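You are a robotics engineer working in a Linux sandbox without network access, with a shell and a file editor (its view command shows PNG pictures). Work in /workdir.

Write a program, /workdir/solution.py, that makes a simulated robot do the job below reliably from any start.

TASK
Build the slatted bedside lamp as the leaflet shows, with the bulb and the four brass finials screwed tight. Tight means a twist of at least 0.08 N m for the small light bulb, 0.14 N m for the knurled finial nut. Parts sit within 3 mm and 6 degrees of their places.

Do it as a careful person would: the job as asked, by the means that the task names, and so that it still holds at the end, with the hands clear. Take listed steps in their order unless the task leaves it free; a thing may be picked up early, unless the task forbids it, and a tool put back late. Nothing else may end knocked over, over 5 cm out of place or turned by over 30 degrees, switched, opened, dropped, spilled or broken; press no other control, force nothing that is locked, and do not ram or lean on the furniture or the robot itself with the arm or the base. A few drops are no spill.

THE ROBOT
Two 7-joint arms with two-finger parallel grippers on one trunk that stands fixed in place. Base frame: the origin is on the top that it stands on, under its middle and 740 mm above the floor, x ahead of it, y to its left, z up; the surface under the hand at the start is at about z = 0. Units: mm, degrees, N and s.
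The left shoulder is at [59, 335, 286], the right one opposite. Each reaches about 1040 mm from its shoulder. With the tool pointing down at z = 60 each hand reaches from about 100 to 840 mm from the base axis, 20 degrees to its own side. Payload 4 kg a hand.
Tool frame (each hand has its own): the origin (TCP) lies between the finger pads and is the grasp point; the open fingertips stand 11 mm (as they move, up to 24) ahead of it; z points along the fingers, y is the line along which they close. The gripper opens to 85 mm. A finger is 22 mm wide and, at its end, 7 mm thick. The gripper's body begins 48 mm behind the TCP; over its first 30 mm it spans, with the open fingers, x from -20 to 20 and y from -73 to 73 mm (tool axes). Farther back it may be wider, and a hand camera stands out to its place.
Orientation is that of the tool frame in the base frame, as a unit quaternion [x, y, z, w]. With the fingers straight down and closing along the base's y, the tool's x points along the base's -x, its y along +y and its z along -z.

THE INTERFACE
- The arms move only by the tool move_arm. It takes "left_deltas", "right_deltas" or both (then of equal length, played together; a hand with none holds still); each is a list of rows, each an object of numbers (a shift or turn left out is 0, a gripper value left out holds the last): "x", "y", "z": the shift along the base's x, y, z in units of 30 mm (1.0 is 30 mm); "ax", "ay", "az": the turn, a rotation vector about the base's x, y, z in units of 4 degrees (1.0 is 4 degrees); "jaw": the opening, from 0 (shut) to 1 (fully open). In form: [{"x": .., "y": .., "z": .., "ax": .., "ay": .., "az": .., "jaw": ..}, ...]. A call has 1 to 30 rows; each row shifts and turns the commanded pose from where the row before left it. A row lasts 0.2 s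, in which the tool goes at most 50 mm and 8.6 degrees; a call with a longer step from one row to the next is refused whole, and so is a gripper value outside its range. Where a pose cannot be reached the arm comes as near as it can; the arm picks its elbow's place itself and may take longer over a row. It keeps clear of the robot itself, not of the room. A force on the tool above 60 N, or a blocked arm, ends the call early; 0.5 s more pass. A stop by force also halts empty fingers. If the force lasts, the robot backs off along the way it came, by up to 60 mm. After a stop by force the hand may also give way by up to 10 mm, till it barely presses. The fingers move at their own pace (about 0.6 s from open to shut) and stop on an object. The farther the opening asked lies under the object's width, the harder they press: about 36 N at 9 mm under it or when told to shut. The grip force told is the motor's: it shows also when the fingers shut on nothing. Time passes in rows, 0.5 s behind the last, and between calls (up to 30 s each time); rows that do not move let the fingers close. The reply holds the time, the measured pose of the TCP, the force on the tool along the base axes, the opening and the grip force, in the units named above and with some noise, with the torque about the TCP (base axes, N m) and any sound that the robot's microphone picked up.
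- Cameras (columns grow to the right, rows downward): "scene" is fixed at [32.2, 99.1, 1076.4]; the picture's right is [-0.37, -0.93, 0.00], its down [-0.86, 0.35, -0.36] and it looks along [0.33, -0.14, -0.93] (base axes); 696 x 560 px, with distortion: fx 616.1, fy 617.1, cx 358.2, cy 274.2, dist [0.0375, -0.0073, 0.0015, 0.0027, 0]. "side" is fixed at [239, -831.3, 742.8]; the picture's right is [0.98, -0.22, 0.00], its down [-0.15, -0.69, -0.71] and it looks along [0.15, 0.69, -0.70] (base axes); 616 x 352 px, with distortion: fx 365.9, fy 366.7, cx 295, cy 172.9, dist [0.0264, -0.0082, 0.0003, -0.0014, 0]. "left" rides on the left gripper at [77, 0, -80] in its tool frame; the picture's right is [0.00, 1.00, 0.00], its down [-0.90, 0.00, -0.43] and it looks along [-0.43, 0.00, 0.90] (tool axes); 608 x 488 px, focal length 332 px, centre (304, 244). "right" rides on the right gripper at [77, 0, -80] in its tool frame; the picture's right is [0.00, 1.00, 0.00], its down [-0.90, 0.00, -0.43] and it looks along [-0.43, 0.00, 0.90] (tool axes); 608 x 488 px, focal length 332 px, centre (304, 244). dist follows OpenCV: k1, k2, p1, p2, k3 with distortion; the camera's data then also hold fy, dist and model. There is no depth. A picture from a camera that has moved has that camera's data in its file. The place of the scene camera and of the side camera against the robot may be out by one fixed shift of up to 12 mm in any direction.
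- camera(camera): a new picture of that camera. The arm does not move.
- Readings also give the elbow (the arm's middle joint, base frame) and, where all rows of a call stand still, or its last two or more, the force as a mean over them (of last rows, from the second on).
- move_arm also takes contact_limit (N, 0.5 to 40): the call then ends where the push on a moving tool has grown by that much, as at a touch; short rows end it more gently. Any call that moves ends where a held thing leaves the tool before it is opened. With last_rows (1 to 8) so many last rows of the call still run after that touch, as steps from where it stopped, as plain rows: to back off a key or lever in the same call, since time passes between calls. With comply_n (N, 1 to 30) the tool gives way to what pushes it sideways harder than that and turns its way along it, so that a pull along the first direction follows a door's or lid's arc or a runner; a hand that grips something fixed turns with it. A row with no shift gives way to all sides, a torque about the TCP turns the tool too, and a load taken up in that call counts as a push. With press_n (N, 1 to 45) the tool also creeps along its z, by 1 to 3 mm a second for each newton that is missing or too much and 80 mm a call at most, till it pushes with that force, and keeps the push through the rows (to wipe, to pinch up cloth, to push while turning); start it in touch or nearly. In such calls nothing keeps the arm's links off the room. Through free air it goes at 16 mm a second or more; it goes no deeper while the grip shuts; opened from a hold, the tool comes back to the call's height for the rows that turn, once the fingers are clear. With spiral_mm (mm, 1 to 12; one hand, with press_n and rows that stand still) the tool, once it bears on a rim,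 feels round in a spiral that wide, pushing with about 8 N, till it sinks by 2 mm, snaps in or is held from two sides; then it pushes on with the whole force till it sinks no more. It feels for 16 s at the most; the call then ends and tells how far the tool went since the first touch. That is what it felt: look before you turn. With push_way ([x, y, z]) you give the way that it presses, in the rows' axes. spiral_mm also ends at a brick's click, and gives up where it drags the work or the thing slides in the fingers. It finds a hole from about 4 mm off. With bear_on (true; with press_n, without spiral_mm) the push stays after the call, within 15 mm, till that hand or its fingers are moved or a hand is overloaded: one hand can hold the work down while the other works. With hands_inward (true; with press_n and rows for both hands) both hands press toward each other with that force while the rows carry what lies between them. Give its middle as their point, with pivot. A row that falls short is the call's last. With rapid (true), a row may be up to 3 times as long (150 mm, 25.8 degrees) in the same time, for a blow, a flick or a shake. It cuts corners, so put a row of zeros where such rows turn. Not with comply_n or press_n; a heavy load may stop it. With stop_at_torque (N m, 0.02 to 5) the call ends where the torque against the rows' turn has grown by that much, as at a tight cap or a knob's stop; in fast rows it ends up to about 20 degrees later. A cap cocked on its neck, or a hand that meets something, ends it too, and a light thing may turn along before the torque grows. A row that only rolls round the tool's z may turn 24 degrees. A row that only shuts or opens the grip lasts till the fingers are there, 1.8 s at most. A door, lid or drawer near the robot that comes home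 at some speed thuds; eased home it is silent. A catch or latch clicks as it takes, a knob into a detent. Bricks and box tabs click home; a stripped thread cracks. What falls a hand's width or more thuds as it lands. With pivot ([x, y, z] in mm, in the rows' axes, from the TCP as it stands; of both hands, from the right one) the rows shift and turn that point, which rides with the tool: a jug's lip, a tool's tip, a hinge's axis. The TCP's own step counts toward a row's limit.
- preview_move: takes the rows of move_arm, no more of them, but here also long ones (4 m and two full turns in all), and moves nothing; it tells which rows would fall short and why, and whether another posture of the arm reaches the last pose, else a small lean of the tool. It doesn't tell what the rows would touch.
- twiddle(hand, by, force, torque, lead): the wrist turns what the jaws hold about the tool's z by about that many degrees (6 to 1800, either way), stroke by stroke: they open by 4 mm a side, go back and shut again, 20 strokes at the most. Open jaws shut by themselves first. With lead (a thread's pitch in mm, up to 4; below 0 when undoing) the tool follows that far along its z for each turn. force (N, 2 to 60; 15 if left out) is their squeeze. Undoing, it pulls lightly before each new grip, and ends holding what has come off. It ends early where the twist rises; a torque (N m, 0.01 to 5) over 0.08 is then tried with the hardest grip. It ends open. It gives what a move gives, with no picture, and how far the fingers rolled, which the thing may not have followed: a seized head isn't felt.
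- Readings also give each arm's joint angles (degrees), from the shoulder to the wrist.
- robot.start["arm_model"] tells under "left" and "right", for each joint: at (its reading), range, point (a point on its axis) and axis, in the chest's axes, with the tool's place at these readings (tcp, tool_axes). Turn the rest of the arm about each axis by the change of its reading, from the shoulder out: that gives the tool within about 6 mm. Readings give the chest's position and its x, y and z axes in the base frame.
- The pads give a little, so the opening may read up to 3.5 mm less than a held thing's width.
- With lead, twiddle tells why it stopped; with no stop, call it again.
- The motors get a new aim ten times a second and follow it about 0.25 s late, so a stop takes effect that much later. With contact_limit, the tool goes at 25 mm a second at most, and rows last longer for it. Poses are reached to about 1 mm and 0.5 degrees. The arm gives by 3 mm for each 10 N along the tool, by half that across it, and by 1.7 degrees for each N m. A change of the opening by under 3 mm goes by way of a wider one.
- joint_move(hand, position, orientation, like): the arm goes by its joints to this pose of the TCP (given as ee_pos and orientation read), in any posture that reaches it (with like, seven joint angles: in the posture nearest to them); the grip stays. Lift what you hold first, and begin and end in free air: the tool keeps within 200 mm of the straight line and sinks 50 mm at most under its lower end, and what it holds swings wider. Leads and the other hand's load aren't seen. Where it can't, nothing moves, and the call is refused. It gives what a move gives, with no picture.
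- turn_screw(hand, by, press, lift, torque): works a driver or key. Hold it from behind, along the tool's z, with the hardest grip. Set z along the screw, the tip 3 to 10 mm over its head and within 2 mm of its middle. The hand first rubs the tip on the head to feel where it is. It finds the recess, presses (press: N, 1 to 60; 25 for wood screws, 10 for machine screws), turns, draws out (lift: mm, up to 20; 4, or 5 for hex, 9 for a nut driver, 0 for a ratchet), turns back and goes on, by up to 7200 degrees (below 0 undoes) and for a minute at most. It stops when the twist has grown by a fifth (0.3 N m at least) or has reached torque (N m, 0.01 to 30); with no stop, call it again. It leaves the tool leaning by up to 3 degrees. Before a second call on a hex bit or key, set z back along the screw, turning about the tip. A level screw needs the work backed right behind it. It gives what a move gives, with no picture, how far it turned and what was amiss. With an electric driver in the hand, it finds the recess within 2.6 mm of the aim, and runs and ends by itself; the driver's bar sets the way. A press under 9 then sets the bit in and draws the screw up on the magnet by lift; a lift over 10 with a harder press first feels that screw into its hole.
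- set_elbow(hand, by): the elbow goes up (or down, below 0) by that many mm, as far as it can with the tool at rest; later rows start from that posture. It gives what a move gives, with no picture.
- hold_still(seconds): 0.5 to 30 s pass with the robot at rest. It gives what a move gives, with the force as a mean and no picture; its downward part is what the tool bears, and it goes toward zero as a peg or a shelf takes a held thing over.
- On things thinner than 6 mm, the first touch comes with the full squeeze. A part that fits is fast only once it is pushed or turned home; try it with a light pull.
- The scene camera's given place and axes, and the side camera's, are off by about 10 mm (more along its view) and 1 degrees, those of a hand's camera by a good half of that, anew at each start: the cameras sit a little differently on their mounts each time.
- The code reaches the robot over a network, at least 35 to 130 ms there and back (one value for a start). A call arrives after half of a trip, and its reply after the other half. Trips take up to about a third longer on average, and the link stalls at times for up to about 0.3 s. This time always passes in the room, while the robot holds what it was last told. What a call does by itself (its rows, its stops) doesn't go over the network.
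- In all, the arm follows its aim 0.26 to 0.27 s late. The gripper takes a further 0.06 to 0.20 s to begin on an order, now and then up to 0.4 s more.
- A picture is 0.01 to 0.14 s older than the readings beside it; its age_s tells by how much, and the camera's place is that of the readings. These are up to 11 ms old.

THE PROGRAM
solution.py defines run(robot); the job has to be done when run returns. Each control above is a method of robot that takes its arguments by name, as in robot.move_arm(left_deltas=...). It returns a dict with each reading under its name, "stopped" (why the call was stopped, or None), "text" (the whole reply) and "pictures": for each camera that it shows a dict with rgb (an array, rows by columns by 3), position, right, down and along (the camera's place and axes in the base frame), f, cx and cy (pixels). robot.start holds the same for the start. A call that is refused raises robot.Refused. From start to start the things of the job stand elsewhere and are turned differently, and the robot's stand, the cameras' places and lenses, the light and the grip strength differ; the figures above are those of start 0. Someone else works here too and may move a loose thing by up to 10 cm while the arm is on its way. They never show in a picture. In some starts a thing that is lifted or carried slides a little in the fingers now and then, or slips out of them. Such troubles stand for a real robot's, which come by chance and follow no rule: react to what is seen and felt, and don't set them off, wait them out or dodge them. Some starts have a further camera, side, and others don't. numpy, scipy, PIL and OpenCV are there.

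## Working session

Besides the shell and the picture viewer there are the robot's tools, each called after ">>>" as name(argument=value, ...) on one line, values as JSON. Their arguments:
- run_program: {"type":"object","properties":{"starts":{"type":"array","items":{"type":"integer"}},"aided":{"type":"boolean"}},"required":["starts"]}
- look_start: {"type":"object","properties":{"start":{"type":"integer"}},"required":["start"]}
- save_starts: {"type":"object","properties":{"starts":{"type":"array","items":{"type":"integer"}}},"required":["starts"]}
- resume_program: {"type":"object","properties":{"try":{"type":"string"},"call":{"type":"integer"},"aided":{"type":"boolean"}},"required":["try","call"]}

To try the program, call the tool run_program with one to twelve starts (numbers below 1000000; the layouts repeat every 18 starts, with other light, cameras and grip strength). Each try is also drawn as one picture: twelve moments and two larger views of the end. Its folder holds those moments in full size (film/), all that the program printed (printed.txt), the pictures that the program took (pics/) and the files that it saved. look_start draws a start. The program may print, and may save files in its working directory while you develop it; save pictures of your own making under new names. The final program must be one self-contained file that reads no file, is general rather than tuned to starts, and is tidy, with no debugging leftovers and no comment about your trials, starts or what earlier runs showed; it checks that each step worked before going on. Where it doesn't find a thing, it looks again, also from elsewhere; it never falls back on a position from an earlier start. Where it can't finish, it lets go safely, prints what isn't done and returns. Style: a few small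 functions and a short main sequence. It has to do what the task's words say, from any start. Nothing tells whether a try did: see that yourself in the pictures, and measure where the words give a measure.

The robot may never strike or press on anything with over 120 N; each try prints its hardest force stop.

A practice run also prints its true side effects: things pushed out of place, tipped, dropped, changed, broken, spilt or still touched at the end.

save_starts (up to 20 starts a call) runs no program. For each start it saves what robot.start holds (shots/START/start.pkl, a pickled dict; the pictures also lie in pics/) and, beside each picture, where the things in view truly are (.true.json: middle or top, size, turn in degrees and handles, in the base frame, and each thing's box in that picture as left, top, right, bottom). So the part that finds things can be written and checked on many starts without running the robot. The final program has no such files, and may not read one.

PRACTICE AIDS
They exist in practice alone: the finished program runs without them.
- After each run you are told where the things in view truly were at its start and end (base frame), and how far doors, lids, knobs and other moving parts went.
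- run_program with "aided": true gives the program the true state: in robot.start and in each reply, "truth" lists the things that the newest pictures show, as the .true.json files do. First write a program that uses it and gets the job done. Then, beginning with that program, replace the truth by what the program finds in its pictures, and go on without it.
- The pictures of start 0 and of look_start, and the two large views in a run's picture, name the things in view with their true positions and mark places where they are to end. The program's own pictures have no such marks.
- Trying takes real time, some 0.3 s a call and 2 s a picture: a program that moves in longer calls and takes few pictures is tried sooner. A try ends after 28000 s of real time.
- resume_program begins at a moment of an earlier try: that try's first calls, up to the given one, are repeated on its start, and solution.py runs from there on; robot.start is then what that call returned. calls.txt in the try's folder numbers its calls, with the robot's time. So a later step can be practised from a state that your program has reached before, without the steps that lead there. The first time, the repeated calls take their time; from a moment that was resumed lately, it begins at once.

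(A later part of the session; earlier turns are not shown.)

```bash
cd /workdir && sed -n 420,860p lamp.py
```

```text
        seen += view.shows(pixels, 280)
    window, best = np.mgrid[-40:41, -80:81, :1].reshape(3, -1).T * CELL, (0, Pose([800, 0, 0]))
    for yaw in np.arange(-20, 21, 2):
        x, y, _ = spin(-yaw).apply(window).T
        kernel = np.where((x > 0) & (abs(y) < 205), 1.0, -1.0) * (x > -20) * (x < 50) * (abs(y) < 225)
        score = cv2.filter2D(white / (seen + 0.1), -1, kernel.reshape(81, 161))
        if score.max() > best[0]:
            best = score.max(), Pose(GRID.reshape(-1, 3)[score.argmax()], spin(yaw))
    return Thing("leaflet", best[1])


def find_base(views):
    """The base's pose in the view that shows it best, with its x axis along the grain of the wood."""
    found = [(score * view.shows(view.project(thing.pose(thing.shape[0])), 300).mean() - view.camera.pos[2] / 2000,
              view, thing.pose) for view in views for thing, score in detect(view) if thing.kind == "base" and score > 0.6]
    if not found:
        raise Trouble("the lamp's base is not in sight")
    _, view, pose = max(found, key=lambda sighting: sighting[0])
    top = np.mgrid[-70:70:1.0, -70:70:1.0, 30:31].reshape(3, -1).T
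    wood = sample(view.rgb[..., 2].copy(), view.project(pose(top)).reshape(140, 140, 2))
    along, across = (np.abs(np.diff(wood, axis=axis)).clip(0, 6).mean() for axis in (0, 1))
    log("grain", along, across)
    return pose if along < across else pose * twist(90 * YAW)


def lumps(views, kind, alike, unlike):
    """Guesses at parts in any position: the biggest lumps of their colour that the views agree on.

    The known solids that are alike in colour don't count; they and the unlike ones may hide a part."""
    space = GRID[::2, ::2, None] + np.arange(10, 170, 2 * CELL)[:, None] * Z[:3]
    votes, vetoes = np.zeros((2, *space.shape[:3]))
    for view in views:
        mask, pixels = view.masks[COLOURS[kind]], view.project(space.reshape(-1, 3))
        explained, hidden = (cv2.dilate(cover(view, solids), np.ones((7, 7))) > 0 for solids in (alike, alike + unlike))
        shown = view.shows(pixels, 280)
        columns, rows = np.int32(pixels[shown] + 0.5).T
        votes.flat[shown] += (mask & ~explained)[rows, columns]
        vetoes.flat[shown] += (~mask & ~hidden)[rows, columns]
    labels = ndimage.label((votes >= 2) & (votes >= 3 * vetoes))[0]
    weights = np.bincount(labels.ravel(), np.where(labels, votes, 0).ravel())
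    for label in np.argsort(-weights)[:min(8, np.count_nonzero(weights > 20))]:
        points, weight = space[labels == label], votes[labels == label] ** 2
        middle = np.average(points, 0, weight)
        axis = np.linalg.eigh((points - middle).T * weight @ (points - middle))[1][:, -1]
        along = spin(bearing(axis)) * twist(-np.degrees(np.arcsin(axis[2])) * PITCH).rot
        yield Thing(kind, Pose(middle - along.apply(SHAPES[kind][0].mean(0)), along))


def variants(guess):
    """The ways in which a part may have come to rest where a guess has it."""
    kind, pose = guess.kind, guess.pose
    if kind in SLATS:
        starts = [pose * twist(pitch * PITCH) for pitch in (-10, 0, 10)] + [pose.flat]
        return [Thing(kind, start * twist(shift * X), lying)
                for start in starts for shift in (-25, 0, 25) for lying in (False, True)]
    turns = [spin(yaw) * twist(tilt * PITCH).rot for tilt in TILTS[kind] for yaw in range(0, 360 if tilt else 1, 30)]
    return [Thing(kind, Pose(guess.middle - turn.apply(SHAPES[kind][0].mean(0)), turn).at(
        -turn.apply(np.vstack(SHAPES[kind]))[:, 2].min())) for turn in turns]


def identify(views, guess, others):
    """The part, in whatever position, that fits several views best near a guess, and how well it fits."""
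    views = [view for view in views if view.shows(view.project(guess.middle[None]), 300)]
    hiding = [solid for solid in others if norm(solid - guess.middle).min() < 160]

    def refined(things, reaches, free):
        fits = [(thing, *fit(views, thing.shape, thing.pose, reaches, free, hiding)) for thing in things]
        found = [(Thing(thing.kind, pose, thing.lying), score) for thing, pose, score in fits]
        found = [(thing, score * (np.vstack(solids_of([thing]))[:, 2].min() > -4)) for thing, score in found]
        return sorted(found, key=lambda pair: -pair[1])

    rough = refined(variants(guess), (14, 7, 3), (X, Y, Z))
    thing, score = refined([thing for thing, _ in rough[:12]], (10, 6, 4, 3, 2), np.eye(6))[0]
    if norm(thing.pose.flat(thing.shape[0]) - thing.pose(thing.shape[0])).max() < 5:
        thing.pose = fit(views, thing.shape, thing.pose.flat, hiding=hiding)[0]
    coloured = any(share(view, thing.kind, thing.pose(thing.shape[0])) > 0.2 for view in views)
    return thing, score * (coloured and Clearance(others)(thing.middle[None]) > 4)


class Clearance:
    """Tells how far points are, sideways, from whatever stands as high as they are."""

    def __init__(self, solids):
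        height = np.zeros(GRID.shape[:2], np.float32)
        for solid in sorted(solids, key=lambda s: s[:, 2].max()):
            cells = np.int32(np.round((solid - GRID[0, 0])[:, 1::-1] / CELL))
            cv2.fillConvexPoly(height, cv2.convexHull(cells), solid[:, 2].max())
        self.layers = np.array([cv2.distanceTransform(np.uint8(height <= z), cv2.DIST_L2, 3) for z in range(0, 280, 6)])

    def __call__(self, points):
        cells = np.c_[(points[:, 2] - 3) // 6, np.round((points - GRID[0, 0])[:, :2] / CELL)]
        cells = np.clip(cells, 0, np.array(self.layers.shape) - 1).astype(int)
        return CELL * self.layers[tuple(cells.T)].min()


# ---------------------------------------------------------------- moving

CRUISE = 280  # the height at which the hands pass over everything
UPPER_ARM, FOREARM, HAND = 420.8, 314.4, 309.5
STILL = np.zeros(6)


def corner(a, b, opposite):
    """The angle between the sides a and b of a triangle."""
    return np.degrees(np.arccos(np.clip((a * a + b * b - opposite * opposite) / (2 * a * b), -1, 1)))


class Arm:
    def __init__(self, robot, side):
        self.robot, self.side, self.mount = robot, side, np.zeros(6)
        self.sign = 1 if side == "left" else -1
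        self.shoulder = np.add(robot.start["chest position"], [59, 335 * self.sign, 0])
        self.part = self.held = None  # the thing in the hand and its pose in the tool's frame
        self.read(robot.start)

    def read(self, reply):
        """Takes in a reply's readings; gives the reason if the call was stopped."""
        self.tool = Pose(reply[f"{self.side}_ee_pos"], Rot.from_quat(reply[f"{self.side}_orientation"]))
        self.gap = reply[f"{self.side}_grip_width"]
        log.time = reply.get("time", log.time)
        if reply["stopped"] and "changed by as" not in reply["stopped"] or reply.get("sound"): log("    >", (reply["stopped"] or "")[:75], reply.get("sound"), self.tool.pos, self.gap)
        return reply["stopped"]

    def joints(self, tool):
        """The joint angles for a pose with the elbow up; the forearm's own roll is left out."""
        wrist, (_, y, z) = tool([0, 0, -HAND]) - self.shoulder, tool.rot.as_matrix().T
        lean = np.degrees(np.arccos(wrist[2] / norm(wrist))) - corner(UPPER_ARM, norm(wrist), FOREARM)
        elbow = 180 - corner(UPPER_ARM, FOREARM, norm(wrist))
        forearm = Rot.from_euler("yz", [lean + elbow, bearing(wrist)], degrees=True).apply([0, 0, 1])
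        hinge = np.cross(forearm, z)
        roll = wrap(180 + self.sign * bearing([hinge @ y, np.cross(hinge, y) @ z]))
        return np.array([-self.sign * bearing(wrist), lean, 0, elbow, 0, np.degrees(np.arccos(forearm @ z)), roll])

    def reaches(self, tool):
        """Whether the tool can get to a pose from the cruising height above it, without the arm meeting the trunk."""
        if norm(np.linspace(self.shoulder, tool([0, 0, -HAND]))[:, :2]).min() < 115:
            return False
        postures = (self.joints(tool.at(z)) for z in (tool.pos[2], tool.pos[2] + 60, CRUISE))
        return all(19 < q[3] < 142 and q[5] < 112 and abs(q[6]) < 160 for q in postures)

    def check(self, stop, expected=False):
        """Raises Trouble if the held part is gone or a move was stopped unexpectedly."""
        if self.part and (self.gap < self.part.width - 4.5 or "left the tool" in (stop or "")):
            self.part = self.held = None
            raise Trouble("a part slipped out of the fingers")
        if stop and not expected:
            raise Trouble(stop)
        return stop

    def play(self, steps, gap=None, **options):
        """Runs steps of (mm, degrees); gives the reason if a touch that was looked for stopped them."""
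        rows = [dict(zip(("x", "y", "z", "ax", "ay", "az"), np.divide(step, [30, 30, 30, 4, 4, 4]).tolist())) for step in steps]
        if gap is not None:
            rows[0]["jaw"] = min(gap / 85, 1)
        return self.check(self.read(self.robot.move_arm(**{f"{self.side}_deltas": rows}, **options)), bool(options))

    def move(self, goal, step=45, **options):
        """Goes straight to a pose."""
        change = np.r_[goal.pos - self.tool.pos, (goal.rot * self.tool.rot.inv()).as_rotvec(degrees=True)]
        count = min(30, int(max(norm(change[:3]) / step, norm(change[3:]) / 8)) + 1)
        return self.play([change / count] * count, **options)

    def ease(self, goal, force):
        """Goes to a pose in ever shorter stages, which is precise; tells whether a touch stopped it."""
        return any(self.move(goal * twist(-back * Z), 5, contact_limit=force) for back in (17, 8, 3, 0))

    def swing(self, pose):
        """Goes to a pose by the joints; tells whether there was a way."""
        try:
            reply = self.robot.joint_move(hand=self.side, position=pose.pos.tolist(),
                                          orientation=pose.rot.as_quat().tolist(), like=self.joints(pose).tolist())
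        except self.robot.Refused:
            log("  refused", pose.pos, pose.tilt)
            return False
        self.check(self.read(reply))
        return True

    def travel(self, goal):
        """Goes to a pose over everything."""
        if self.tool.pos[2] < CRUISE - 10:
            self.move(self.tool.at(CRUISE))
        above, detour = goal.at(max(goal.pos[2], CRUISE)), Pose([430, 200 * self.sign, CRUISE], down(180))
        if not (self.swing(above) or self.swing(detour) and self.swing(above)):
            raise Trouble("the arm finds no way")
        if goal.pos[2] < CRUISE:
            self.move(goal)
        if norm(self.tool.pos - goal.pos) > 12:
            raise Trouble("the arm fell short")

    def park(self):
        home = Pose([300, 620 * self.sign, 330], down(180 * self.sign))
        if norm(self.tool.pos - home.pos) > 30:
            self.travel(home)

    def grip(self, gap):
        self.play([STILL], gap)

    def clamp(self, thing):
        """Closes the fingers on a part."""
        self.grip(thing.width - GRIPS[thing.kind].squeeze)
        if abs(self.gap - thing.width + 0.5) > 3.5:
            log("  gap", self.gap)
            raise Trouble(f"the fingers missed the {thing.kind}")
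        self.part = thing

    def release(self, gap=None):
        gap, self.part, self.held = gap or self.part.opening, None, None
        self.grip(gap)

    def foot(self):
        """The height of the held part's foot."""
        return (self.tool * self.held).pos[2]

    def lower(self, z, step=2, force=3):
        """Lowers the held part's foot to a height, or till it touches; gives the height reached."""
        self.move(self.tool.at(self.tool.pos[2] + z - self.foot()), step, contact_limit=force)
        log("  lower", round(z, 1), round(self.foot(), 1))
        return self.foot()

    def look(self):
        """A picture from the hand's camera, once the arm has settled."""
        self.play([STILL])
        return View(self.robot.camera(camera=self.side)["pictures"][self.side], self.mount)

    def measure(self, view, thing, pose, free):
        """Fits a part that is near the fingers to a picture."""
        fingers = [self.tool(box(12, 10, -50, 24) + side * (self.gap / 2 + 9) * Y[:3]) for side in (-1, 1)]
        marks = HOLES if thing.kind in SLATS and not thing.lying else []
        return fit([view], thing.shape + marks, pose, free=free, hiding=fingers)

    def follow_slide(self, view):
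        """Measures how far the held part has slid down and, if that does not explain the picture, tilted."""
        lever, pose = np.radians(GRIPS[self.part.kind].height), self.tool * self.held
        axes = np.array([Z, PITCH - lever * X, ROLL + lever * Y])
        fits = []
        for count in {1, {"walnut": 2, "maple": 2, "bulb": 3}.get(self.part.kind, 1)}:
            for start in (STILL, *(6 * axes[:count]), *(-6 * axes[:count])):
                found, score = self.measure(view, self.part, pose * twist(start), axes[:count])
                fits.append((score - 0.12 * (count > 1) - norm(found.pos - pose.pos) / 100, found))
        score, found = max(fits, key=lambda f: f[0])
        log("  slide", self.gap, (pose.inv() * found).pos, (pose.inv() * found).rot.as_rotvec(degrees=True), score)
        if score > 0.35:
            self.held = self.tool.inv() * found


# ---------------------------------------------------------------- the table

SURVEY = [(400, 90, 310, 40, -5), (350, 280, 300, 80, 0), (270, 110, 330, 130, -15), (460, 200, 380, 170, -20),
          (320, 300, 290, 190, -5), (370, 250, 300, 280, -10), (330, 450, 360, 210, -15)]  # x, y, z, yaw, pitch


class Table:
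    """What is known of the loose things and of the lamp."""

    def __init__(self, robot):
        self.arms = [Arm(robot, side) for side in ("left", "right")]
        self.things, self.fixed, self.failed_grasps = [], [], []
        self.lamp, self.built = None, []

    def other(self, arm):
        return self.arms[arm is self.arms[0]]

    def lamp_solids(self, built):
        return [self.lamp(solid) for solid in SHAPES["base"] + solids_of(built)]

    def solids(self, but=None):
        """Everything but one loose thing."""
        return solids_of([t for t in self.things + self.fixed if t is not but]) + self.lamp_solids(self.built)

    def lacking(self):
        """The kinds of which fewer are known than the lamp still needs."""
        return list(Counter(part.kind for part in PARTS[len(self.built):]) - Counter(t.kind for t in self.things))

    def survey(self, turn):
        """Looks the whole table over with both hands' cameras and gives the views; turn varies them."""
        views, known = [], self.things
        for arm in self.arms:
            self.other(arm).park()
            arm.grip(85)
            for x, y, z, yaw, pitch in SURVEY:
                arm.travel(Pose([x, y * arm.sign, z], down((yaw + turn) * arm.sign, pitch)))
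                views.append(arm.look())
            if not arm.mount.any():
                arm.mount = calibrate(views[-len(SURVEY):])
        self.fixed = self.fixed or [find_leaflet(views), Thing("robot", UPRIGHT)]
        self.lamp, self.things = self.lamp or find_base(views), []
        for view in views:
            self.note(view)
        log("survey", self.lamp.pos, self.lamp.yaw, len(self.things), self.lacking())
        for thing in [t for t in self.things if known and t.kind in GRIPS]:
            if not any(k.quality and k.kind == thing.kind and norm(k.pose.pos - thing.pose.pos) < 6 for k in known):
                self.inspect(thing)
        return views

    def is_loose(self, view, thing):
        """Whether a sighting is neither a picture on the leaflet nor a bit of the lamp."""
        x, y, _ = self.fixed[0].pose.inv()(thing.pose.pos)
        silhouette = cover(view, [thing.pose(thing.shape[0])]) > 0
        on_lamp = cover(view, self.lamp_solids(self.built))[silhouette].sum() > 0.4 * silhouette.sum()
        return not (on_lamp or thing.kind == "base" or thing.pose.pos[0] > 800 or (x > 0 and abs(y) < 210))

    def note(self, view):
        """Takes in the upright things that a view shows, and gives them."""
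        seen = []
        for new, score in sorted(detect(view), key=lambda found: -found[1]):
            if score < (0.5 if new.kind == "nut" else 0.7) or not self.is_loose(view, new):
                continue
            near = (t for t in self.things if t.kind == new.kind and norm((t.middle - new.middle)[:2]) < max(20, t.width))
            thing, quality = next(near, new), score / norm(view.camera.pos - new.pose.pos)
            if thing is new:
                self.things.append(new)
            if thing.level and not thing.lying and thing not in seen:
                seen.append(thing)
                if quality > min(thing.quality, 1 / 300):
                    yaw = thing.pose.yaw + wrap(new.pose.yaw - thing.pose.yaw, thing.symmetry)
                    thing.pose, thing.quality = Pose(new.pose.pos, spin(yaw)), quality
        return seen

    def look_round(self, point):
        """Close views of a point from all sides that an arm gets to."""
        room, tools = Clearance(self.solids()), []
        for yaw in range(0, 360, 60):
            ladder = (Pose(point, down(yaw, 15)) * twist(-back * Z) for back in (110, 150, 190, 240))
            tools += [tool for tool in ladder if room(tool(hand_points(85))) > 12][:1]
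        arm = max(self.arms, key=lambda arm: sum(map(arm.reaches, tools)))
        self.other(arm).park()
        arm.grip(85)
        views = []
        for tool in sorted(filter(arm.reaches, tools), key=lambda tool: arm.joints(tool)[6]):
            arm.travel(tool)
            views.append(arm.look())
        return views

    def inspect(self, guess):
        """Replaces a guess at a part that may have fallen over by what close views show."""
        views = self.look_round(guess.middle)
        self.things = [thing for thing in self.things if thing is not guess]
        thing, score = identify(views, guess, self.solids())
        log("  inspect", thing.kind, guess.middle.round(), len(views), thing.lying, thing.middle.round(), round(180 - thing.pose.tilt), score)
        if score > 0.5:
            self.things.append(thing)

    def search(self, views):
        """Looks for the lacking parts in any position."""
        for kind in self.lacking():
            alike = [t for t in self.things + self.built if COLOURS[t.kind] == COLOURS[kind]]
            alike = solids_of(self.fixed + [t for t in alike if t in self.things]) + [
                self.lamp(solid) for solid in solids_of(t for t in alike if t in self.built)]
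            found = [identify(views, guess, self.solids()) for guess in lumps(views, kind, alike, self.solids())]
            log("  search", kind, *(f"{t.middle.round()}{s:.2f}" for t, s in found))
            for guess, score in sorted(found, key=lambda f: -f[1])[:4]:
                if score > 0.3 and kind in self.lacking():
                    self.inspect(guess)

    def lamp_view(self, yaw, aside=0):
        return Pose(self.lamp.pos + spin(yaw).apply([25, aside, CRUISE]), down(yaw))

    def measure_lamp(self, view):
        """Finds the lamp anew, searching around if it has been moved; tells whether it had stayed put."""
        solids, before = solids_of(self.built), self.lamp
        pose, score = fit([view], SHAPES["base"] + solids, before, (8, 4, 2))
        log("  lamp", pose.pos[:2], round(pose.yaw, 2), round(score, 2))
        if score < 0.45:
            starts = (before * Pose([x, y, 0]) for x, y in itertools.product(range(-100, 101, 25), repeat=2))
            fits = (fit([view], SHAPES["base"] + solids, start, (20, 12, 6, 2)) for start in starts)
            pose, score = max(fits, key=lambda found: found[1])
            log("  searched", pose.pos[:2], round(pose.yaw, 2), round(score, 2))
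        if score < 0.45:
            raise Trouble("the lamp is not where it was")
        self.lamp = fit([view], SHAPES["base"], pose, (2, 2), hiding=[pose(solid) for solid in solids])[0]
        return norm(self.lamp.pos - before.pos) < 10

    def seated(self, views, part):
        """The pose of a part if the views show it at its seat; it may yet stand higher on its rods or thread."""
        seat = self.lamp * part.pose
        top = {"bulb": 9, "sleeve": 1, "nut": 7}.get(part.kind, max(1, 100 - seat.pos[2]))
        fits = [fit(views, part.shape, seat * twist(rise * Z), (3, 2), (X, Y, Z), self.lamp_solids(self.built))
                for rise in np.arange(0, top, 4)]
        pose, score = max(fits, key=lambda found: found[1])
        log("  check", len(views), (seat.inv() * pose).pos, score)
        return pose if score > 0.5 else None


# ---------------------------------------------------------------- picking up and putting down

def holds(thing):
    """The tool's poses that hold a part with the fingertips off the table, in its frame, each with offset and pitch."""
    yaws = range(0, 360, 180 if thing.kind in SLATS or thing.lying else 15)
    offsets = (0, -10, 10, -30, 30, -50, 50) if thing.kind in SLATS else (0,)
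    for yaw, offset, pitch in itertools.product(yaws, offsets, (0, -15, 15, -30, 30, -40, 40, -50, -60)):
        tool = thing.pose * twist(yaw * YAW) * thing.grasp(offset, pitch)
        lift = max(0, 3.5 + abs(pitch) / 30 - tool(box(11, thing.opening / 2 + 4, 24, 24))[:, 2].min())
        if tool.tilt < 61 and lift < 24 - GRIPS[thing.kind].ahead:
            yield thing.pose.inv() * tool.at(tool.pos[2] + lift), offset, pitch


def hover(tool):
    """The pose from which a grasp is approached."""
    return Pose(tool([0, 0, -50]) + [0, 0, 50], tool.rot)


def margin(room, thing, tool):
    """The room that the hand has on its way to a grasp."""
    points = hand_points(thing.opening)
    swept = np.vstack([tool(points), hover(tool)(points)])
    return room(swept) if swept[:, 2].min() > 2 else 0


def grasps(table, thing, room, placers=()):
    """The ways to take up a part as (cost, arm, hold, direct); direct ones need no second grasp from the table."""
    for hold, offset, pitch in holds(thing):
        tool = thing.pose * hold
        arms = [arm for arm in table.arms if arm.reaches(tool) and arm.reaches(hover(tool))]
        free = margin(room, thing, tool) if arms else 0
        for arm in arms * int(free >= 3):
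            handy = thing.kind in SLATS if thing.lying else arm in placers
            direct = handy and thing.level and pitch == 0 and abs(offset) <= 10
            failures = sum(a is arm and norm(t([50, 0, -200]) - tool([50, 0, -200])) < 30 for a, t in table.failed_grasps)
            awkward = max(abs(pitch), tool.tilt) + abs(offset) / 3 + abs(arm.joints(tool)[6]) / 50 + norm(tool.pos - arm.shoulder) / 100
            yield 60 * (not direct) + 80 * failures + 2000 / min(free, 25) ** 2 + awkward, arm, hold, direct


def readings(thing):
    """A part, and other ways to see a fallen round one: from its other end, or as one to be put down on its side."""
    yield thing
    if thing.kind in TILTS and not thing.level and not thing.lying:
        if thing.kind == "sleeve":
            yield Thing("sleeve", thing.pose * twist(104 * Z + 180 * PITCH))
        for yaw in range(0, 360, 15):
            yield Thing(thing.kind, thing.pose * twist(yaw * YAW) * LYING[thing.kind].inv(), True)


def best_grasp(table, things, placers=()):
    """The first of some things that can be taken up, and the safest way to do so."""
    for thing in things:
        room = Clearance(table.solids(thing))
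        options = [(cost + 100 * reading.lying, reading, *way) for reading in readings(thing)
                   for cost, *way in grasps(table, reading, room, placers)]
        if options:
            cost, reading, *way = min(options, key=lambda option: option[0])
            thing.pose, thing.lying = reading.pose, reading.lying
```

```bash
cd /workdir && sed -n 860,1400p lamp.py; cat mk.py slip.py show.sh
```

```text
            thing.pose, thing.lying = reading.pose, reading.lying
            log("plan", thing.kind + "L" * thing.lying + "T" * (not thing.level), thing.middle[:2].round(), *(lambda a, h, d: (a.side, round((thing.pose * h).yaw), d, round(cost), h.pos.round(), round((thing.pose * h).tilt), margin(room, thing, thing.pose * h)))(*way))
            return thing, *way
    raise Trouble("no suitable part is in sight and in reach")


def still_there(table, arm, thing, hold):
    """Takes a close look at a part and corrects its pose; tells whether the planned grasp still stands."""
    before, view = thing.pose, arm.look()
    seen = thing in table.note(view)
    pose, score = arm.measure(view, thing, thing.pose, (X, Y, YAW) if thing.symmetry > 1 else (X, Y))
    log("  seen", seen, (before.inv() * pose).pos[:2], wrap(pose.yaw - before.yaw), score)
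    if score < 0.45 and not seen:
        table.things.remove(thing)
        return False
    if score >= 0.45 and thing.level:
        thing.pose = pose
    unmoved = norm(thing.pose.pos - before.pos) < 6 and abs(wrap(thing.pose.yaw - before.yaw)) < 10
    return unmoved and margin(Clearance(table.solids(thing)), thing, thing.pose * hold) >= 2


def approach(table, arm, thing, hold):
    """Brings the open fingers just over a part; if things have been moved, backs off, looks round and gives False."""
    table.other(arm).park()
    arm.grip(thing.opening)
    arm.travel(hover(thing.pose * hold))
    if still_there(table, arm, thing, hold):
        touched = arm.move(thing.pose * hold * twist(-GRIPS[thing.kind].back * Z), 5, contact_limit=8)
        if not touched and still_there(table, arm, thing, hold):
            return True
    arm.move(arm.tool.at(CRUISE))
    table.note(arm.look())
    return False


def pose_in_hand(arm, thing):
    """Measures the pose of a part that the fingers have just closed on."""
    yaw = arm.tool.yaw + wrap(180 * round((thing.pose.yaw - arm.tool.yaw) / 180), thing.symmetry)
    centred = Pose(arm.tool(arm.tool.inv()(thing.pose.pos) * [1, 0, 1]), spin(yaw)).at(0)
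    pose, score = arm.measure(arm.look(), thing, centred, (X, Y, YAW) if thing.kind in SLATS else (X, Y))
    log("  held", arm.gap, (centred.inv() * pose).pos[:2], wrap(pose.yaw - centred.yaw), score)
    if score < 0.3:
        arm.release()
        raise Trouble(f"the {thing.kind} is not where it should be in the fingers")
    return pose


def pick(table, arm, thing, hold):
    """Takes up a part; gives False if things have been moved."""
    table.failed_grasps.append((arm, thing.pose * hold))
    if not approach(table, arm, thing, hold):
        return False
    table.things.remove(thing)
    if arm.ease(thing.pose * hold, 8):
        raise Trouble(f"the fingers did not get round the {thing.kind}")
    log("  at", ((thing.pose * hold).inv() * arm.tool).pos)
    arm.clamp(thing)
    pose = pose_in_hand(arm, thing) if thing.level else thing.pose
    arm.held = arm.tool.inv() * pose
    table.failed_grasps.pop()
    if thing.level:
        arm.move(hover(arm.tool), 20)
    elif arm.move(arm.tool.at(arm.tool.pos[2] + 70), 5, contact_limit=4):
        arm.lower(thing.pose.pos[2])
        arm.release()
        raise Trouble(f"the {thing.kind} is caught")
    return True


def carry(table, arm, goal):
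    """Takes the held part to a pose, round the lamp rather than over it."""
    start, end = ((pose.pos - table.lamp.pos)[:2] for pose in (arm.tool, goal))
    if norm(np.linspace(start, end)).min() < 110 < norm(start):
        between = bearing(start) + wrap(bearing(end) - bearing(start)) / 2
        turns = (goal.rot, arm.tool.rot)
        ways = (Pose(table.lamp.pos + spin(between).apply([r, 0, CRUISE]), rot) for r in (220, 170) for rot in turns)
        for way in itertools.islice(filter(arm.reaches, ways), 1):
            arm.travel(way)
    arm.travel(goal)


def free_spot(table, arm, takers):
    """A roomy spot on which the arm can put its part down and from which it can go on to its seat."""
    part, room, hand = arm.part, Clearance(table.solids()), arm.held.inv()
    x, y, _ = np.abs(part.shape[0]).max(0)
    points = np.vstack([hand(hand_points(part.opening))[::7], filled(-x, x, -y, y, 0, 0)])
    places = [p for p in itertools.product(range(150, 560, 30), range(-450, 331, 30), [0])
              if room(np.array([p])) > 35 and norm(p - table.lamp.pos) > 170]

    def serves(spot):
        if part.lying and part.kind in TILTS:
            return any(cost < 130 for cost, *_ in grasps(table, Thing(part.kind, spot * LYING[part.kind]), room))
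        return any(taker.reaches(spot * part.grasp()) and norm(spot.pos - taker.shoulder) > 410 for taker in takers)

    spots = [Pose(place, spin(yaw)) for place in places for yaw in range(0, 360, 45)]
    for spot in sorted(spots, key=lambda spot: norm(spot.pos - arm.tool.pos) / 20 - 2 * min(room(spot(points)), 35)):
        if arm.reaches(spot * hand) and serves(spot):
            log("  aside", spot.pos, spot.yaw, room(spot(points)))
            return spot
    raise Trouble("there is no free spot on the table")


def set_aside(table, arm, takers):
    """Puts the held part down where one of the takers can pick it."""
    spot = free_spot(table, arm, takers)
    table.other(arm).park()
    carry(table, arm, spot.at(50) * arm.held.inv())
    arm.follow_slide(arm.look())
    arm.move(spot.at(25) * arm.held.inv(), 5, contact_limit=3)
    arm.lower(-6)
    table.things.append(Thing(arm.part.kind, (arm.tool * arm.held).flat, arm.part.lying))
    arm.release()
    arm.move(hover(arm.tool), 20)


def hand_over(table, giver):
    """Rights a slat that lay on its side: the other hand takes it by its narrow sides and puts it down."""
    taker, slat = table.other(giver), Thing(giver.part.kind, UPRIGHT)
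    meeting = Pose([max(400, table.lamp.pos[0] + 60), 120, 340]) * twist(-45 * giver.sign * ROLL) * twist(180 * YAW)
    carry(table, giver, meeting * giver.held.inv())
    giver.follow_slide(giver.look())
    upright = twist(8 * Z - 90 * giver.sign * ROLL) * twist(-10.75 * Z)
    hold = slat.grasp(-55)
    taker.grip(slat.opening)
    taker.travel(giver.tool * giver.held * upright * hold * twist(-120 * Z))
    taker.move(giver.tool * giver.held * upright * hold * twist(-40 * Z))
    if taker.ease(giver.tool * giver.held * upright * hold, 8):
        raise Trouble("the other hand did not get round the slat")
    taker.clamp(slat)
    taker.held = taker.tool.inv() * giver.tool * giver.held * upright
    log("  taken", taker.gap, (hold * taker.held).pos)
    giver.release()
    giver.move(giver.tool * twist(-120 * Z))
    set_aside(table, taker, table.arms)


def make_room(table):
    """Moves away the parts that the growing lamp would put out of the hand's reach."""
    later = Clearance(solids_of(table.fixed) + table.lamp_solids(PARTS))
    for thing in [t for t in table.things if t.kind in GRIPS and norm(t.pose.pos - table.lamp.pos) < 200]:
        if not any(grasps(table, thing, later)) and any(grasps(table, thing, Clearance(table.solids(thing)))):
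            log("make room")
            _, arm, hold, _ = best_grasp(table, [thing])
            if pick(table, arm, thing, hold):
                set_aside(table, arm, table.arms)


def ways_to_place(table, arm, part):
    """The poses of a part's seat, in the lamp's frame, at which an arm can work; the easiest first."""
    def tool(way):
        pose = table.lamp * way * part.grasp()
        return pose.at(max(LOWEST, pose.pos[2]))
    ways = [part.pose * twist(yaw * YAW) for yaw in range(0, 360, max(part.symmetry, 90))]
    ways = [way for way in ways if arm.reaches(tool(way)) and arm.reaches(table.lamp_view(tool(way).yaw))]
    return sorted(ways, key=lambda way: abs(arm.joints(tool(way))[6]))


def fetch(table, part):
    """Gives an arm that holds a loose part so that it can bring it to its seat."""
    placers = [arm for arm in table.arms if ways_to_place(table, arm, part)]
    for _ in range(8):
        things = [thing for thing in table.things if thing.kind == part.kind]
        things.sort(key=lambda thing: (thing.level, thing.quality > 0, norm(thing.pose.pos - table.lamp.pos)))
        thing, arm, hold, direct = best_grasp(table, things, placers)
        if not pick(table, arm, thing, hold):
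            continue
        if direct and not thing.lying:
            return arm
        hand_over(table, arm) if direct else set_aside(table, arm, placers)
        if thing.lying or not thing.level:
            table.inspect(table.things[-1])
    raise Trouble(f"could not take up a {part.kind}")


# ---------------------------------------------------------------- assembling

LOWEST = 123     # with the TCP any lower over a slat's seat, the hand would meet the sleeve
SHOULDER = 136   # below their threads the rods are thicker
PARTS = [Thing("bulb", Pose([0, 0, 39])), Thing("sleeve", Pose([0, 0, BASE_TOP])),
         *(Thing(SLATS[layer % 2], twist(90 * layer * YAW) * Pose([0, side, BASE_TOP + layer * SLAT_HEIGHT]))
           for layer in range(5) for side in (-56, 56)),
         *(Thing("nut", Pose(rod).at(BASE_TOP + 5 * SLAT_HEIGHT)) for rod in RODS)]  # in the leaflet's order
WAYS_IN = {"bulb": (56, 47), "sleeve": (36, 30), "nut": (ROD_TOP, 146)}  # the foot's height at the rim and once it is in
THREADS = {"bulb": (2.8, 0.08), "nut": (1, 0.14)}  # the lead and the twist that is tight


def aim(table, arm, part):
    """Looks at the lamp from beside a part's seat, where nothing can fall on it; gives the seat's pose and the view."""
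    for _ in range(3):
        ways = ways_to_place(table, arm, part)
        if not ways:
            raise Trouble("the lamp is out of this arm's reach")
        seat = table.lamp * ways[0]
        side = np.sign(-round(ways[0].inv().pos[1]) or seat.inv()(arm.tool.pos)[1])
        carry(table, arm, next(filter(arm.reaches, (table.lamp_view(seat.yaw, side * y) for y in (130, 100, 0)))))
        view = arm.look()
        if table.measure_lamp(view):
            break
    return table.lamp * ways[0], view


def line_up(table, arm, part, mouth):
    """Brings the held part just above its way in; gives the pose of its seat."""
    arm.move(arm.tool.at(arm.tool.pos[2] + max(0, 165 - arm.foot())), 5, contact_limit=5)
    goal, view = aim(table, arm, part)
    arm.follow_slide(view)
    arm.move(arm.tool.at(arm.tool.pos[2] + ROD_TOP + 25 - arm.foot()))
    arm.move(goal.at(ROD_TOP + 20) * arm.held.inv(), 20)
    arm.ease(goal.at(mouth + 3) * arm.held.inv(), 4)
    log("  lined", (goal.inv() * arm.tool * arm.held).pos[:2], (goal.inv() * arm.tool * arm.held).rot.as_rotvec(degrees=True), arm.foot())
    return goal


def wiggle(arm, attempt):
    """Sweeps the held slat to and fro under a light push, so that the rods find its holes."""
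    t = np.linspace(0, 2 * np.pi, 11)[:, None]
    sweep, rock = np.r_[spin(70 * attempt).apply([3.5, 0, 0]), 0, 0, 0], 1.2 * (-1) ** attempt * YAW
    arm.play(np.diff(np.sin(t) * sweep + np.sin(2 * t) * rock, axis=0), press_n=3)


def thread_slat(table, arm, part):
    """Threads a slat onto two rods and tells whether it went down; the upper layers press the lower ones home."""
    goal, seat = line_up(table, arm, part, ROD_TOP), part.pose.pos[2]
    floor = max(seat, LOWEST - arm.tool.pos[2] + arm.foot())
    for attempt in range(10):
        threaded = arm.foot() < SHOULDER - 4 or arm.lower(SHOULDER - 6) < SHOULDER - 4
        if threaded and arm.lower(floor - (4 if floor == seat else 0), 4, 8 + attempt) < floor + 1.5 + attempt / 3:
            return True
        if arm.foot() > ROD_TOP - 2:
            arm.move(goal.at(arm.foot()) * arm.held.inv())
        wiggle(arm, attempt)
    return False


def insert(table, arm, part):
    """Brings a round part down to where it rests in or on its counterpart; tells whether it got there."""
    mouth, depth = WAYS_IN[part.kind]
    goal = line_up(table, arm, part, mouth)
    if arm.lower(depth - 4) > depth + 2:
        arm.play([STILL] * 3, press_n=5, spiral_mm=3)
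        log("  spiral", arm.foot())
    log("  in", (goal.inv() * arm.tool * arm.held).pos[:2], round(goal.yaw))
    return abs(arm.foot() - depth) < 3


def take_hold(arm, part, pose):
    """Grips a part that stands on its thread squarely."""
    if arm.ease(pose * part.grasp(), 8):
        raise Trouble(f"the fingers did not get round the {part.kind}")
    arm.clamp(part)
    arm.held = arm.tool.inv() * pose


def screw(arm, part):
    """Turns an inserted part till it is well over the twist that is tight and has gone down its thread."""
    (lead, tight), rolled, pose = THREADS[part.kind], 0, arm.tool * arm.held
    if arm.tool.tilt > 2:
        log("  square", arm.tool.tilt)
        arm.release()
        take_hold(arm, part, Pose(pose.pos, spin(pose.yaw)))
    arm.play([STILL] * 3, press_n=5)
    log("  pressed", arm.foot())
    travel, arm.part = min(arm.foot(), WAYS_IN[part.kind][1]) - part.pose.pos[2], None
    for _ in range(6):
        reply = arm.robot.twiddle(hand=arm.side, by=1800, force=15, lead=lead, torque=tight + 0.045)
        stop, rolled = arm.read(reply) or "", rolled + reply["fingers rolled"]
        log("  twiddle", reply.get("fingers rolled"), round(arm.foot(), 1), arm.gap)
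        slipped_at = re.search(r"slip, at about ([\d.]+)", stop)
        holds_fast = "rose to the torque" in stop or slipped_at and float(slipped_at[1]) > tight + 0.02
        if holds_fast and rolled / 360 * lead > travel - 2:
            return
    raise Trouble(f"the {part.kind} does not screw home")


def finish(table, arm, part):
    """Tightens a part that has been put in, lets it go and checks that it is in its place."""
    if part.kind in THREADS:
        screw(arm, part)
    arm.release(part.width + (12 if part.kind in THREADS else 9))
    arm.move(arm.tool.at(CRUISE))
    arm.move(table.lamp_view(arm.tool.yaw))
    view = arm.look()
    table.measure_lamp(view)
    if not table.seated([view], part):
        raise Trouble(f"the {part.kind} is not to be seen in its place")


def mount(table, part):
    arm = fetch(table, part)
    put_in = thread_slat if part.kind in SLATS else insert
    if not any(put_in(table, arm, part) for _ in range(3)):
        raise Trouble(f"the {part.kind} does not go into its place")
    finish(table, arm, part)


def take_over(table, part):
    """Tells whether a part has stayed in its place after some trouble, and tightens it if so."""
    pose = table.seated(table.look_round(table.lamp(part.middle)), part)
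    if pose and part.kind in THREADS:
        arm = max(table.arms, key=lambda arm: len(ways_to_place(table, arm, part)))
        table.other(arm).park()
        goal = aim(table, arm, part)[0].at(pose.pos[2])
        arm.grip(part.opening)
        arm.move((goal * part.grasp()).at(CRUISE))
        arm.move(goal * part.grasp() * twist(-60 * Z))
        take_hold(arm, part, goal)
        finish(table, arm, part)
    return pose is not None


def free_hands(table):
    """Sets down whatever a hand still holds, opens the fingers and lifts them clear."""
    for arm in sorted(table.arms, key=lambda arm: arm.part is not None):
        if arm.part:
            arm.move(arm.tool.at(arm.tool.pos[2] + max(0, 165 - arm.foot())), 5, contact_limit=5)
            set_aside(table, arm, table.arms)
        else:
            arm.grip(arm.gap + 10)
            arm.move(arm.tool * twist(-60 * Z))


def build(table, part, attempt):
    """One attempt at the next part; it starts with a fresh look at the table unless all has gone well."""
    try:
        if attempt:
            free_hands(table)
        if attempt or not table.lamp:
            views = table.survey(20 * (attempt % 3) - 10 * (attempt > 0))
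            if attempt and part.kind in table.lacking() and take_over(table, part):
                return True
            table.search(views)
        make_room(table)
        mount(table, part)
    except Trouble as trouble:
        log("TROUBLE", trouble)
        return False
    return True


def run(robot):
    table = Table(robot)
    for part in PARTS:
        if not any(build(table, part, attempt) for attempt in range(7)):
            break
        table.built.append(part)
    free_hands(table)
    for arm in table.arms:
        arm.park()
    for part in PARTS[len(table.built):]:
        print("Not mounted:", part.kind)
# builds solution.py from lamp.py; with "dev", log() writes to log.txt; extra files are appended
import sys,re
s=open('/workdir/lamp.py').read()
if 'dev' in sys.argv:
    s=s.replace('''def log(*a):
    pass
''','''np.set_printoptions(precision=2, suppress=True, linewidth=200)
def log(*a):
    with open("log.txt", "a") as f:
        print(*[round(float(x), 2) if isinstance(x, (float, np.floating)) else x for x in a], *([f"@{log.time}"] if a[0] in ("plan", "TROUBLE") else []), file=f)
''')
    for f in sys.argv[2:]: s+='\n\n'+open(f).read()
else:
    s=s.replace('def log(*a):\n    pass\nlog.time = 0\n\n','')
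    s=''.join(l for l in s.splitlines(True) if not re.search(r'(^\s*|: )log[(.]',l))
open('/workdir/solution.py','w').write(s)
# practice harness: lets go of carried parts at random, skips the screwing
CHANCE = {"walnut": 0.3, "maple": 0.3, "nut": 0.5, "bulb": 0.4, "sleeve": 0.4}
_pick, _move, _swing, _inspect, _build = pick, Arm.move, Arm.swing, Table.inspect, build
rng = None
def pick(table, arm, thing, hold):
    global rng
    rng = rng or np.random.default_rng(int(abs(table.lamp.yaw) * 1000))
    arm.budget = None
    done = _pick(table, arm, thing, hold)
    arm.drops = getattr(arm, "drops", 0)
    if done and thing.level and not thing.lying and rng.random() < CHANCE[thing.kind] and table.attempt < 2:
        arm.budget = rng.uniform(0, 520)
    return done
def maybe_drop(arm, goal):
    if not arm.part or getattr(arm, "budget", None) is None: return
    way = goal.pos - arm.tool.pos
    if norm(way) < arm.budget:
        arm.budget -= norm(way); return
    at, arm.budget, kind = Pose(arm.tool.pos + way * arm.budget / norm(way), arm.tool.rot), None, arm.part.kind
    _move(arm, at * twist(rng.uniform(-14, 14) * ROLL + rng.uniform(-20, 20) * PITCH))
    arm.part = arm.held = None
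    arm.play([np.r_[way / norm(way) * [25, 25, 0], 0, 0, 0]] * 2, arm.gap + 12)
    log("DROP", kind, at.pos.round())
    raise Trouble("dropped")
def move(arm, goal, step=45, **options):
    maybe_drop(arm, goal); return _move(arm, goal, step, **options)
def swing(arm, pose):
    maybe_drop(arm, pose); return _swing(arm, pose)
def inspect(table, guess):
    _inspect(table, guess)
    arm = min(table.arms, key=lambda a: a.tool.pos[2])
    name = {"nut": "finial"}.get(guess.kind, guess.kind)
    log("  TRUTH", [(t['centre'], t.get('tilt')) for t in arm.robot.camera(camera=arm.side).get('truth', []) if name in t['name'] and norm(np.array(t['centre']) - guess.middle) < 50])
def build(table, part, attempt):
    table.attempt = attempt
    return _build(table, part, attempt)
def screw(arm, part):
    arm.robot.twiddle(hand=arm.side, by=300, force=15, lead=THREADS[part.kind][0], torque=0.13); arm.part = None; arm.play([STILL])
Arm.move, Arm.swing, Table.inspect = move, swing, inspect
#!/bin/bash
grep -vE "^mount|^grain${2:+|$2}" $1/log.txt | sed -E 's/^survey.*\] (-?[0-9.]+) ([0-9]+) (.*)/survey \2 \3/; s/ +/ /g; s/\[ /[/g; s/\. / /g; s/\.\]/]/g; s/ \]/]/g' | cut -c1-${3:-130}
```

```bash
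cd /workdir && python mk.py dev && python -c "import solution"
```

```text
(no output)
```

>>> run_program(starts=[210,211,202])

```text
start 210: the program ran to its end; ended at 3485 s after 1779 calls; force stops 0; side effects: none; picture: runs/030_start210/film.png
truly, at the start (base frame, mm): lamp base middle [268.0, -140.0, 75.0], turned 90.0 degrees; frosted sleeve middle [571.0, -388.0, 52.0], turned -134.0 degrees; walnut slat middle [398.0, 316.0, 11.0], turned 39.0 degrees; walnut slat middle [216.0, 141.0, 11.0], turned 2.0 degrees; maple slat middle [408.0, -580.0, 11.0], turned 180.0 degrees; maple slat middle [203.0, -400.0, 11.0], turned 169.0 degrees; walnut slat middle [257.0, 210.0, 11.0], turned -13.0 degrees; walnut slat middle [299.0, 98.0, 11.0], turned -5.0 degrees; maple slat middle [573.0, -288.0, 11.0], turned 179.0 degrees; maple slat middle [375.0, -299.0, 11.0], turned -166.0 degrees; walnut slat middle [287.0, 34.0, 11.0], turned 4.0 degrees; walnut slat middle [328.0, -28.0, 11.0], turned -4.0 degrees; small light bulb middle [513.0, -148.0, 39.0], turned 149.0 degrees; knurled finial nut middle [409.0, -104.0, 11.0], turned 162.0 degrees; knurled finial nut middle [415.0, -153.0, 11.0], turned 160.0 degrees; knurled finial nut middle [423.0, 157.0, 11.0], turned -93.0 degrees
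truly, at the end (base frame, mm): lamp base middle [265.0, -142.0, 75.0], turned 87.0 degrees; frosted sleeve middle [263.0, -143.0, 82.0], turned -125.0 degrees; walnut slat middle [209.0, -139.0, 129.0], turned -93.0 degrees; walnut slat middle [320.0, -145.0, 85.0], turned 87.0 degrees; maple slat middle [268.0, -86.0, 107.0], turned 177.0 degrees; maple slat middle [262.0, -198.0, 63.0], turned -3.0 degrees; walnut slat middle [320.0, -144.0, 129.0], turned 87.0 degrees; walnut slat middle [209.0, -139.0, 85.0], turned -93.0 degrees; maple slat middle [261.0, -197.0, 107.0], turned 177.0 degrees; maple slat middle [267.0, -86.0, 63.0], turned 177.0 degrees; walnut slat middle [209.0, -140.0, 41.0], turned -93.0 degrees; walnut slat middle [321.0, -144.0, 41.0], turned -93.0 degrees; small light bulb middle [265.0, -142.0, 78.0], turned 128.0 degrees; knurled finial nut middle [360.0, -116.0, 11.0], turned 85.0 degrees; knurled finial nut middle [212.0, -83.0, 151.0], turned -162.0 degrees; knurled finial nut middle [318.0, -201.0, 151.0], turned -179.0 degrees
Not mounted: nut

start 211: the program ran to its end; ended at 2629 s after 1180 calls; force stops 0; side effects: none; picture: runs/030_start211/film.png
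truly, at the start (base frame, mm): lamp base middle [359.0, -43.0, 75.0], turned -71.0 degrees; frosted sleeve middle [562.0, -346.0, 52.0], turned -24.0 degrees; walnut slat middle [429.0, 397.0, 11.0], turned 11.0 degrees; walnut slat middle [402.0, 302.0, 11.0], turned -19.0 degrees; maple slat middle [236.0, -424.0, 11.0], turned -137.0 degrees; maple slat middle [171.0, -224.0, 11.0], turned 81.0 degrees; walnut slat middle [516.0, 133.0, 11.0], turned -109.0 degrees; walnut slat middle [326.0, 236.0, 11.0], turned -173.0 degrees; maple slat middle [575.0, -178.0, 11.0], turned -42.0 degrees; maple slat middle [336.0, -244.0, 11.0], turned -132.0 degrees; walnut slat middle [240.0, 143.0, 11.0], turned -2.0 degrees; walnut slat middle [178.0, -17.0, 11.0], turned 112.0 degrees; small light bulb middle [538.0, -58.0, 39.0], turned -64.0 degrees; knurled finial nut middle [470.0, 236.0, 11.0], turned 168.0 degrees; knurled finial nut middle [219.0, 240.0, 11.0], turned -159.0 degrees; knurled finial nut middle [286.0, 325.0, 11.0], turned -41.0 degrees
truly, at the end (base frame, mm): lamp base middle [355.0, -41.0, 75.0], turned -75.0 degrees; frosted sleeve middle [354.0, -41.0, 82.0], turned -3.0 degrees; walnut slat middle [300.0, -56.0, 129.0], turned -75.0 degrees; walnut slat middle [408.0, -27.0, 129.0], turned -75.0 degrees; maple slat middle [339.0, 13.0, 107.0], turned 15.0 degrees; maple slat middle [369.0, -96.0, 107.0], turned 15.0 degrees; walnut slat middle [300.0, -55.0, 85.0], turned -75.0 degrees; walnut slat middle [409.0, -27.0, 85.0], turned 105.0 degrees; maple slat middle [369.0, -96.0, 63.0], turned 15.0 degrees; maple slat middle [341.0, 13.0, 63.0], turned -165.0 degrees; walnut slat middle [301.0, -56.0, 41.0], turned -75.0 degrees; walnut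 slat middle [409.0, -27.0, 41.0], turned 105.0 degrees; small light bulb middle [355.0, -41.0, 78.0], turned -56.0 degrees; knurled finial nut middle [315.0, -110.0, 151.0], turned 93.0 degrees; knurled finial nut middle [423.0, -81.0, 151.0], turned 123.0 degrees; knurled finial nut middle [394.0, 28.0, 151.0], turned 146.0 degrees

start 202: the program ran to its end; ended at 3906 s after 1818 calls; force stops 0; side effects: none; picture: runs/030_start202/film.png
truly, at the start (base frame, mm): lamp base middle [351.0, -92.0, 75.0], turned -96.0 degrees; frosted sleeve middle [649.0, -138.0, 52.0], turned 10.0 degrees; walnut slat middle [132.0, 119.0, 11.0], turned -163.0 degrees; walnut slat middle [372.0, 348.0, 11.0], turned 165.0 degrees; maple slat middle [337.0, -278.0, 11.0], turned 8.0 degrees; maple slat middle [261.0, -367.0, 11.0], turned -26.0 degrees; walnut slat middle [316.0, 228.0, 11.0], turned -5.0 degrees; walnut slat middle [352.0, 142.0, 11.0], turned -14.0 degrees; maple slat middle [650.0, -234.0, 11.0], turned -11.0 degrees; maple slat middle [244.0, -227.0, 11.0], turned 4.0 degrees; walnut slat middle [339.0, 51.0, 11.0], turned 161.0 degrees; walnut slat middle [511.0, -46.0, 11.0], turned 107.0 degrees; small light bulb middle [468.0, -375.0, 39.0], turned -79.0 degrees; knurled finial nut middle [456.0, 77.0, 11.0], turned -14.0 degrees; knurled finial nut middle [183.0, -123.0, 11.0], turned 171.0 degrees; knurled finial nut middle [485.0, 143.0, 11.0], turned -24.0 degrees
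truly, at the end (base frame, mm): lamp base middle [353.0, -96.0, 75.0], turned -97.0 degrees; frosted sleeve middle [352.0, -96.0, 82.0], turned 158.0 degrees; walnut slat middle [408.0, -103.0, 85.0], turned -97.0 degrees; walnut slat middle [297.0, -89.0, 129.0], turned 83.0 degrees; maple slat middle [345.0, -151.0, 63.0], turned -7.0 degrees; maple slat middle [346.0, -152.0, 107.0], turned -8.0 degrees; walnut slat middle [408.0, -103.0, 129.0], turned -97.0 degrees; walnut slat middle [297.0, -89.0, 85.0], turned -97.0 degrees; maple slat middle [359.0, -40.0, 107.0], turned -7.0 degrees; maple slat middle [360.0, -40.0, 63.0], turned -7.0 degrees; walnut slat middle [408.0, -103.0, 41.0], turned 83.0 degrees; walnut slat middle [297.0, -89.0, 41.0], turned 83.0 degrees; small light bulb middle [353.0, -96.0, 78.0], turned 10.0 degrees; knurled finial nut middle [290.0, -144.0, 151.0], turned -104.0 degrees; knurled finial nut middle [304.0, -33.0, 151.0], turned 101.0 degrees; knurled finial nut middle [401.0, -159.0, 151.0], turned -119.0 degrees
```

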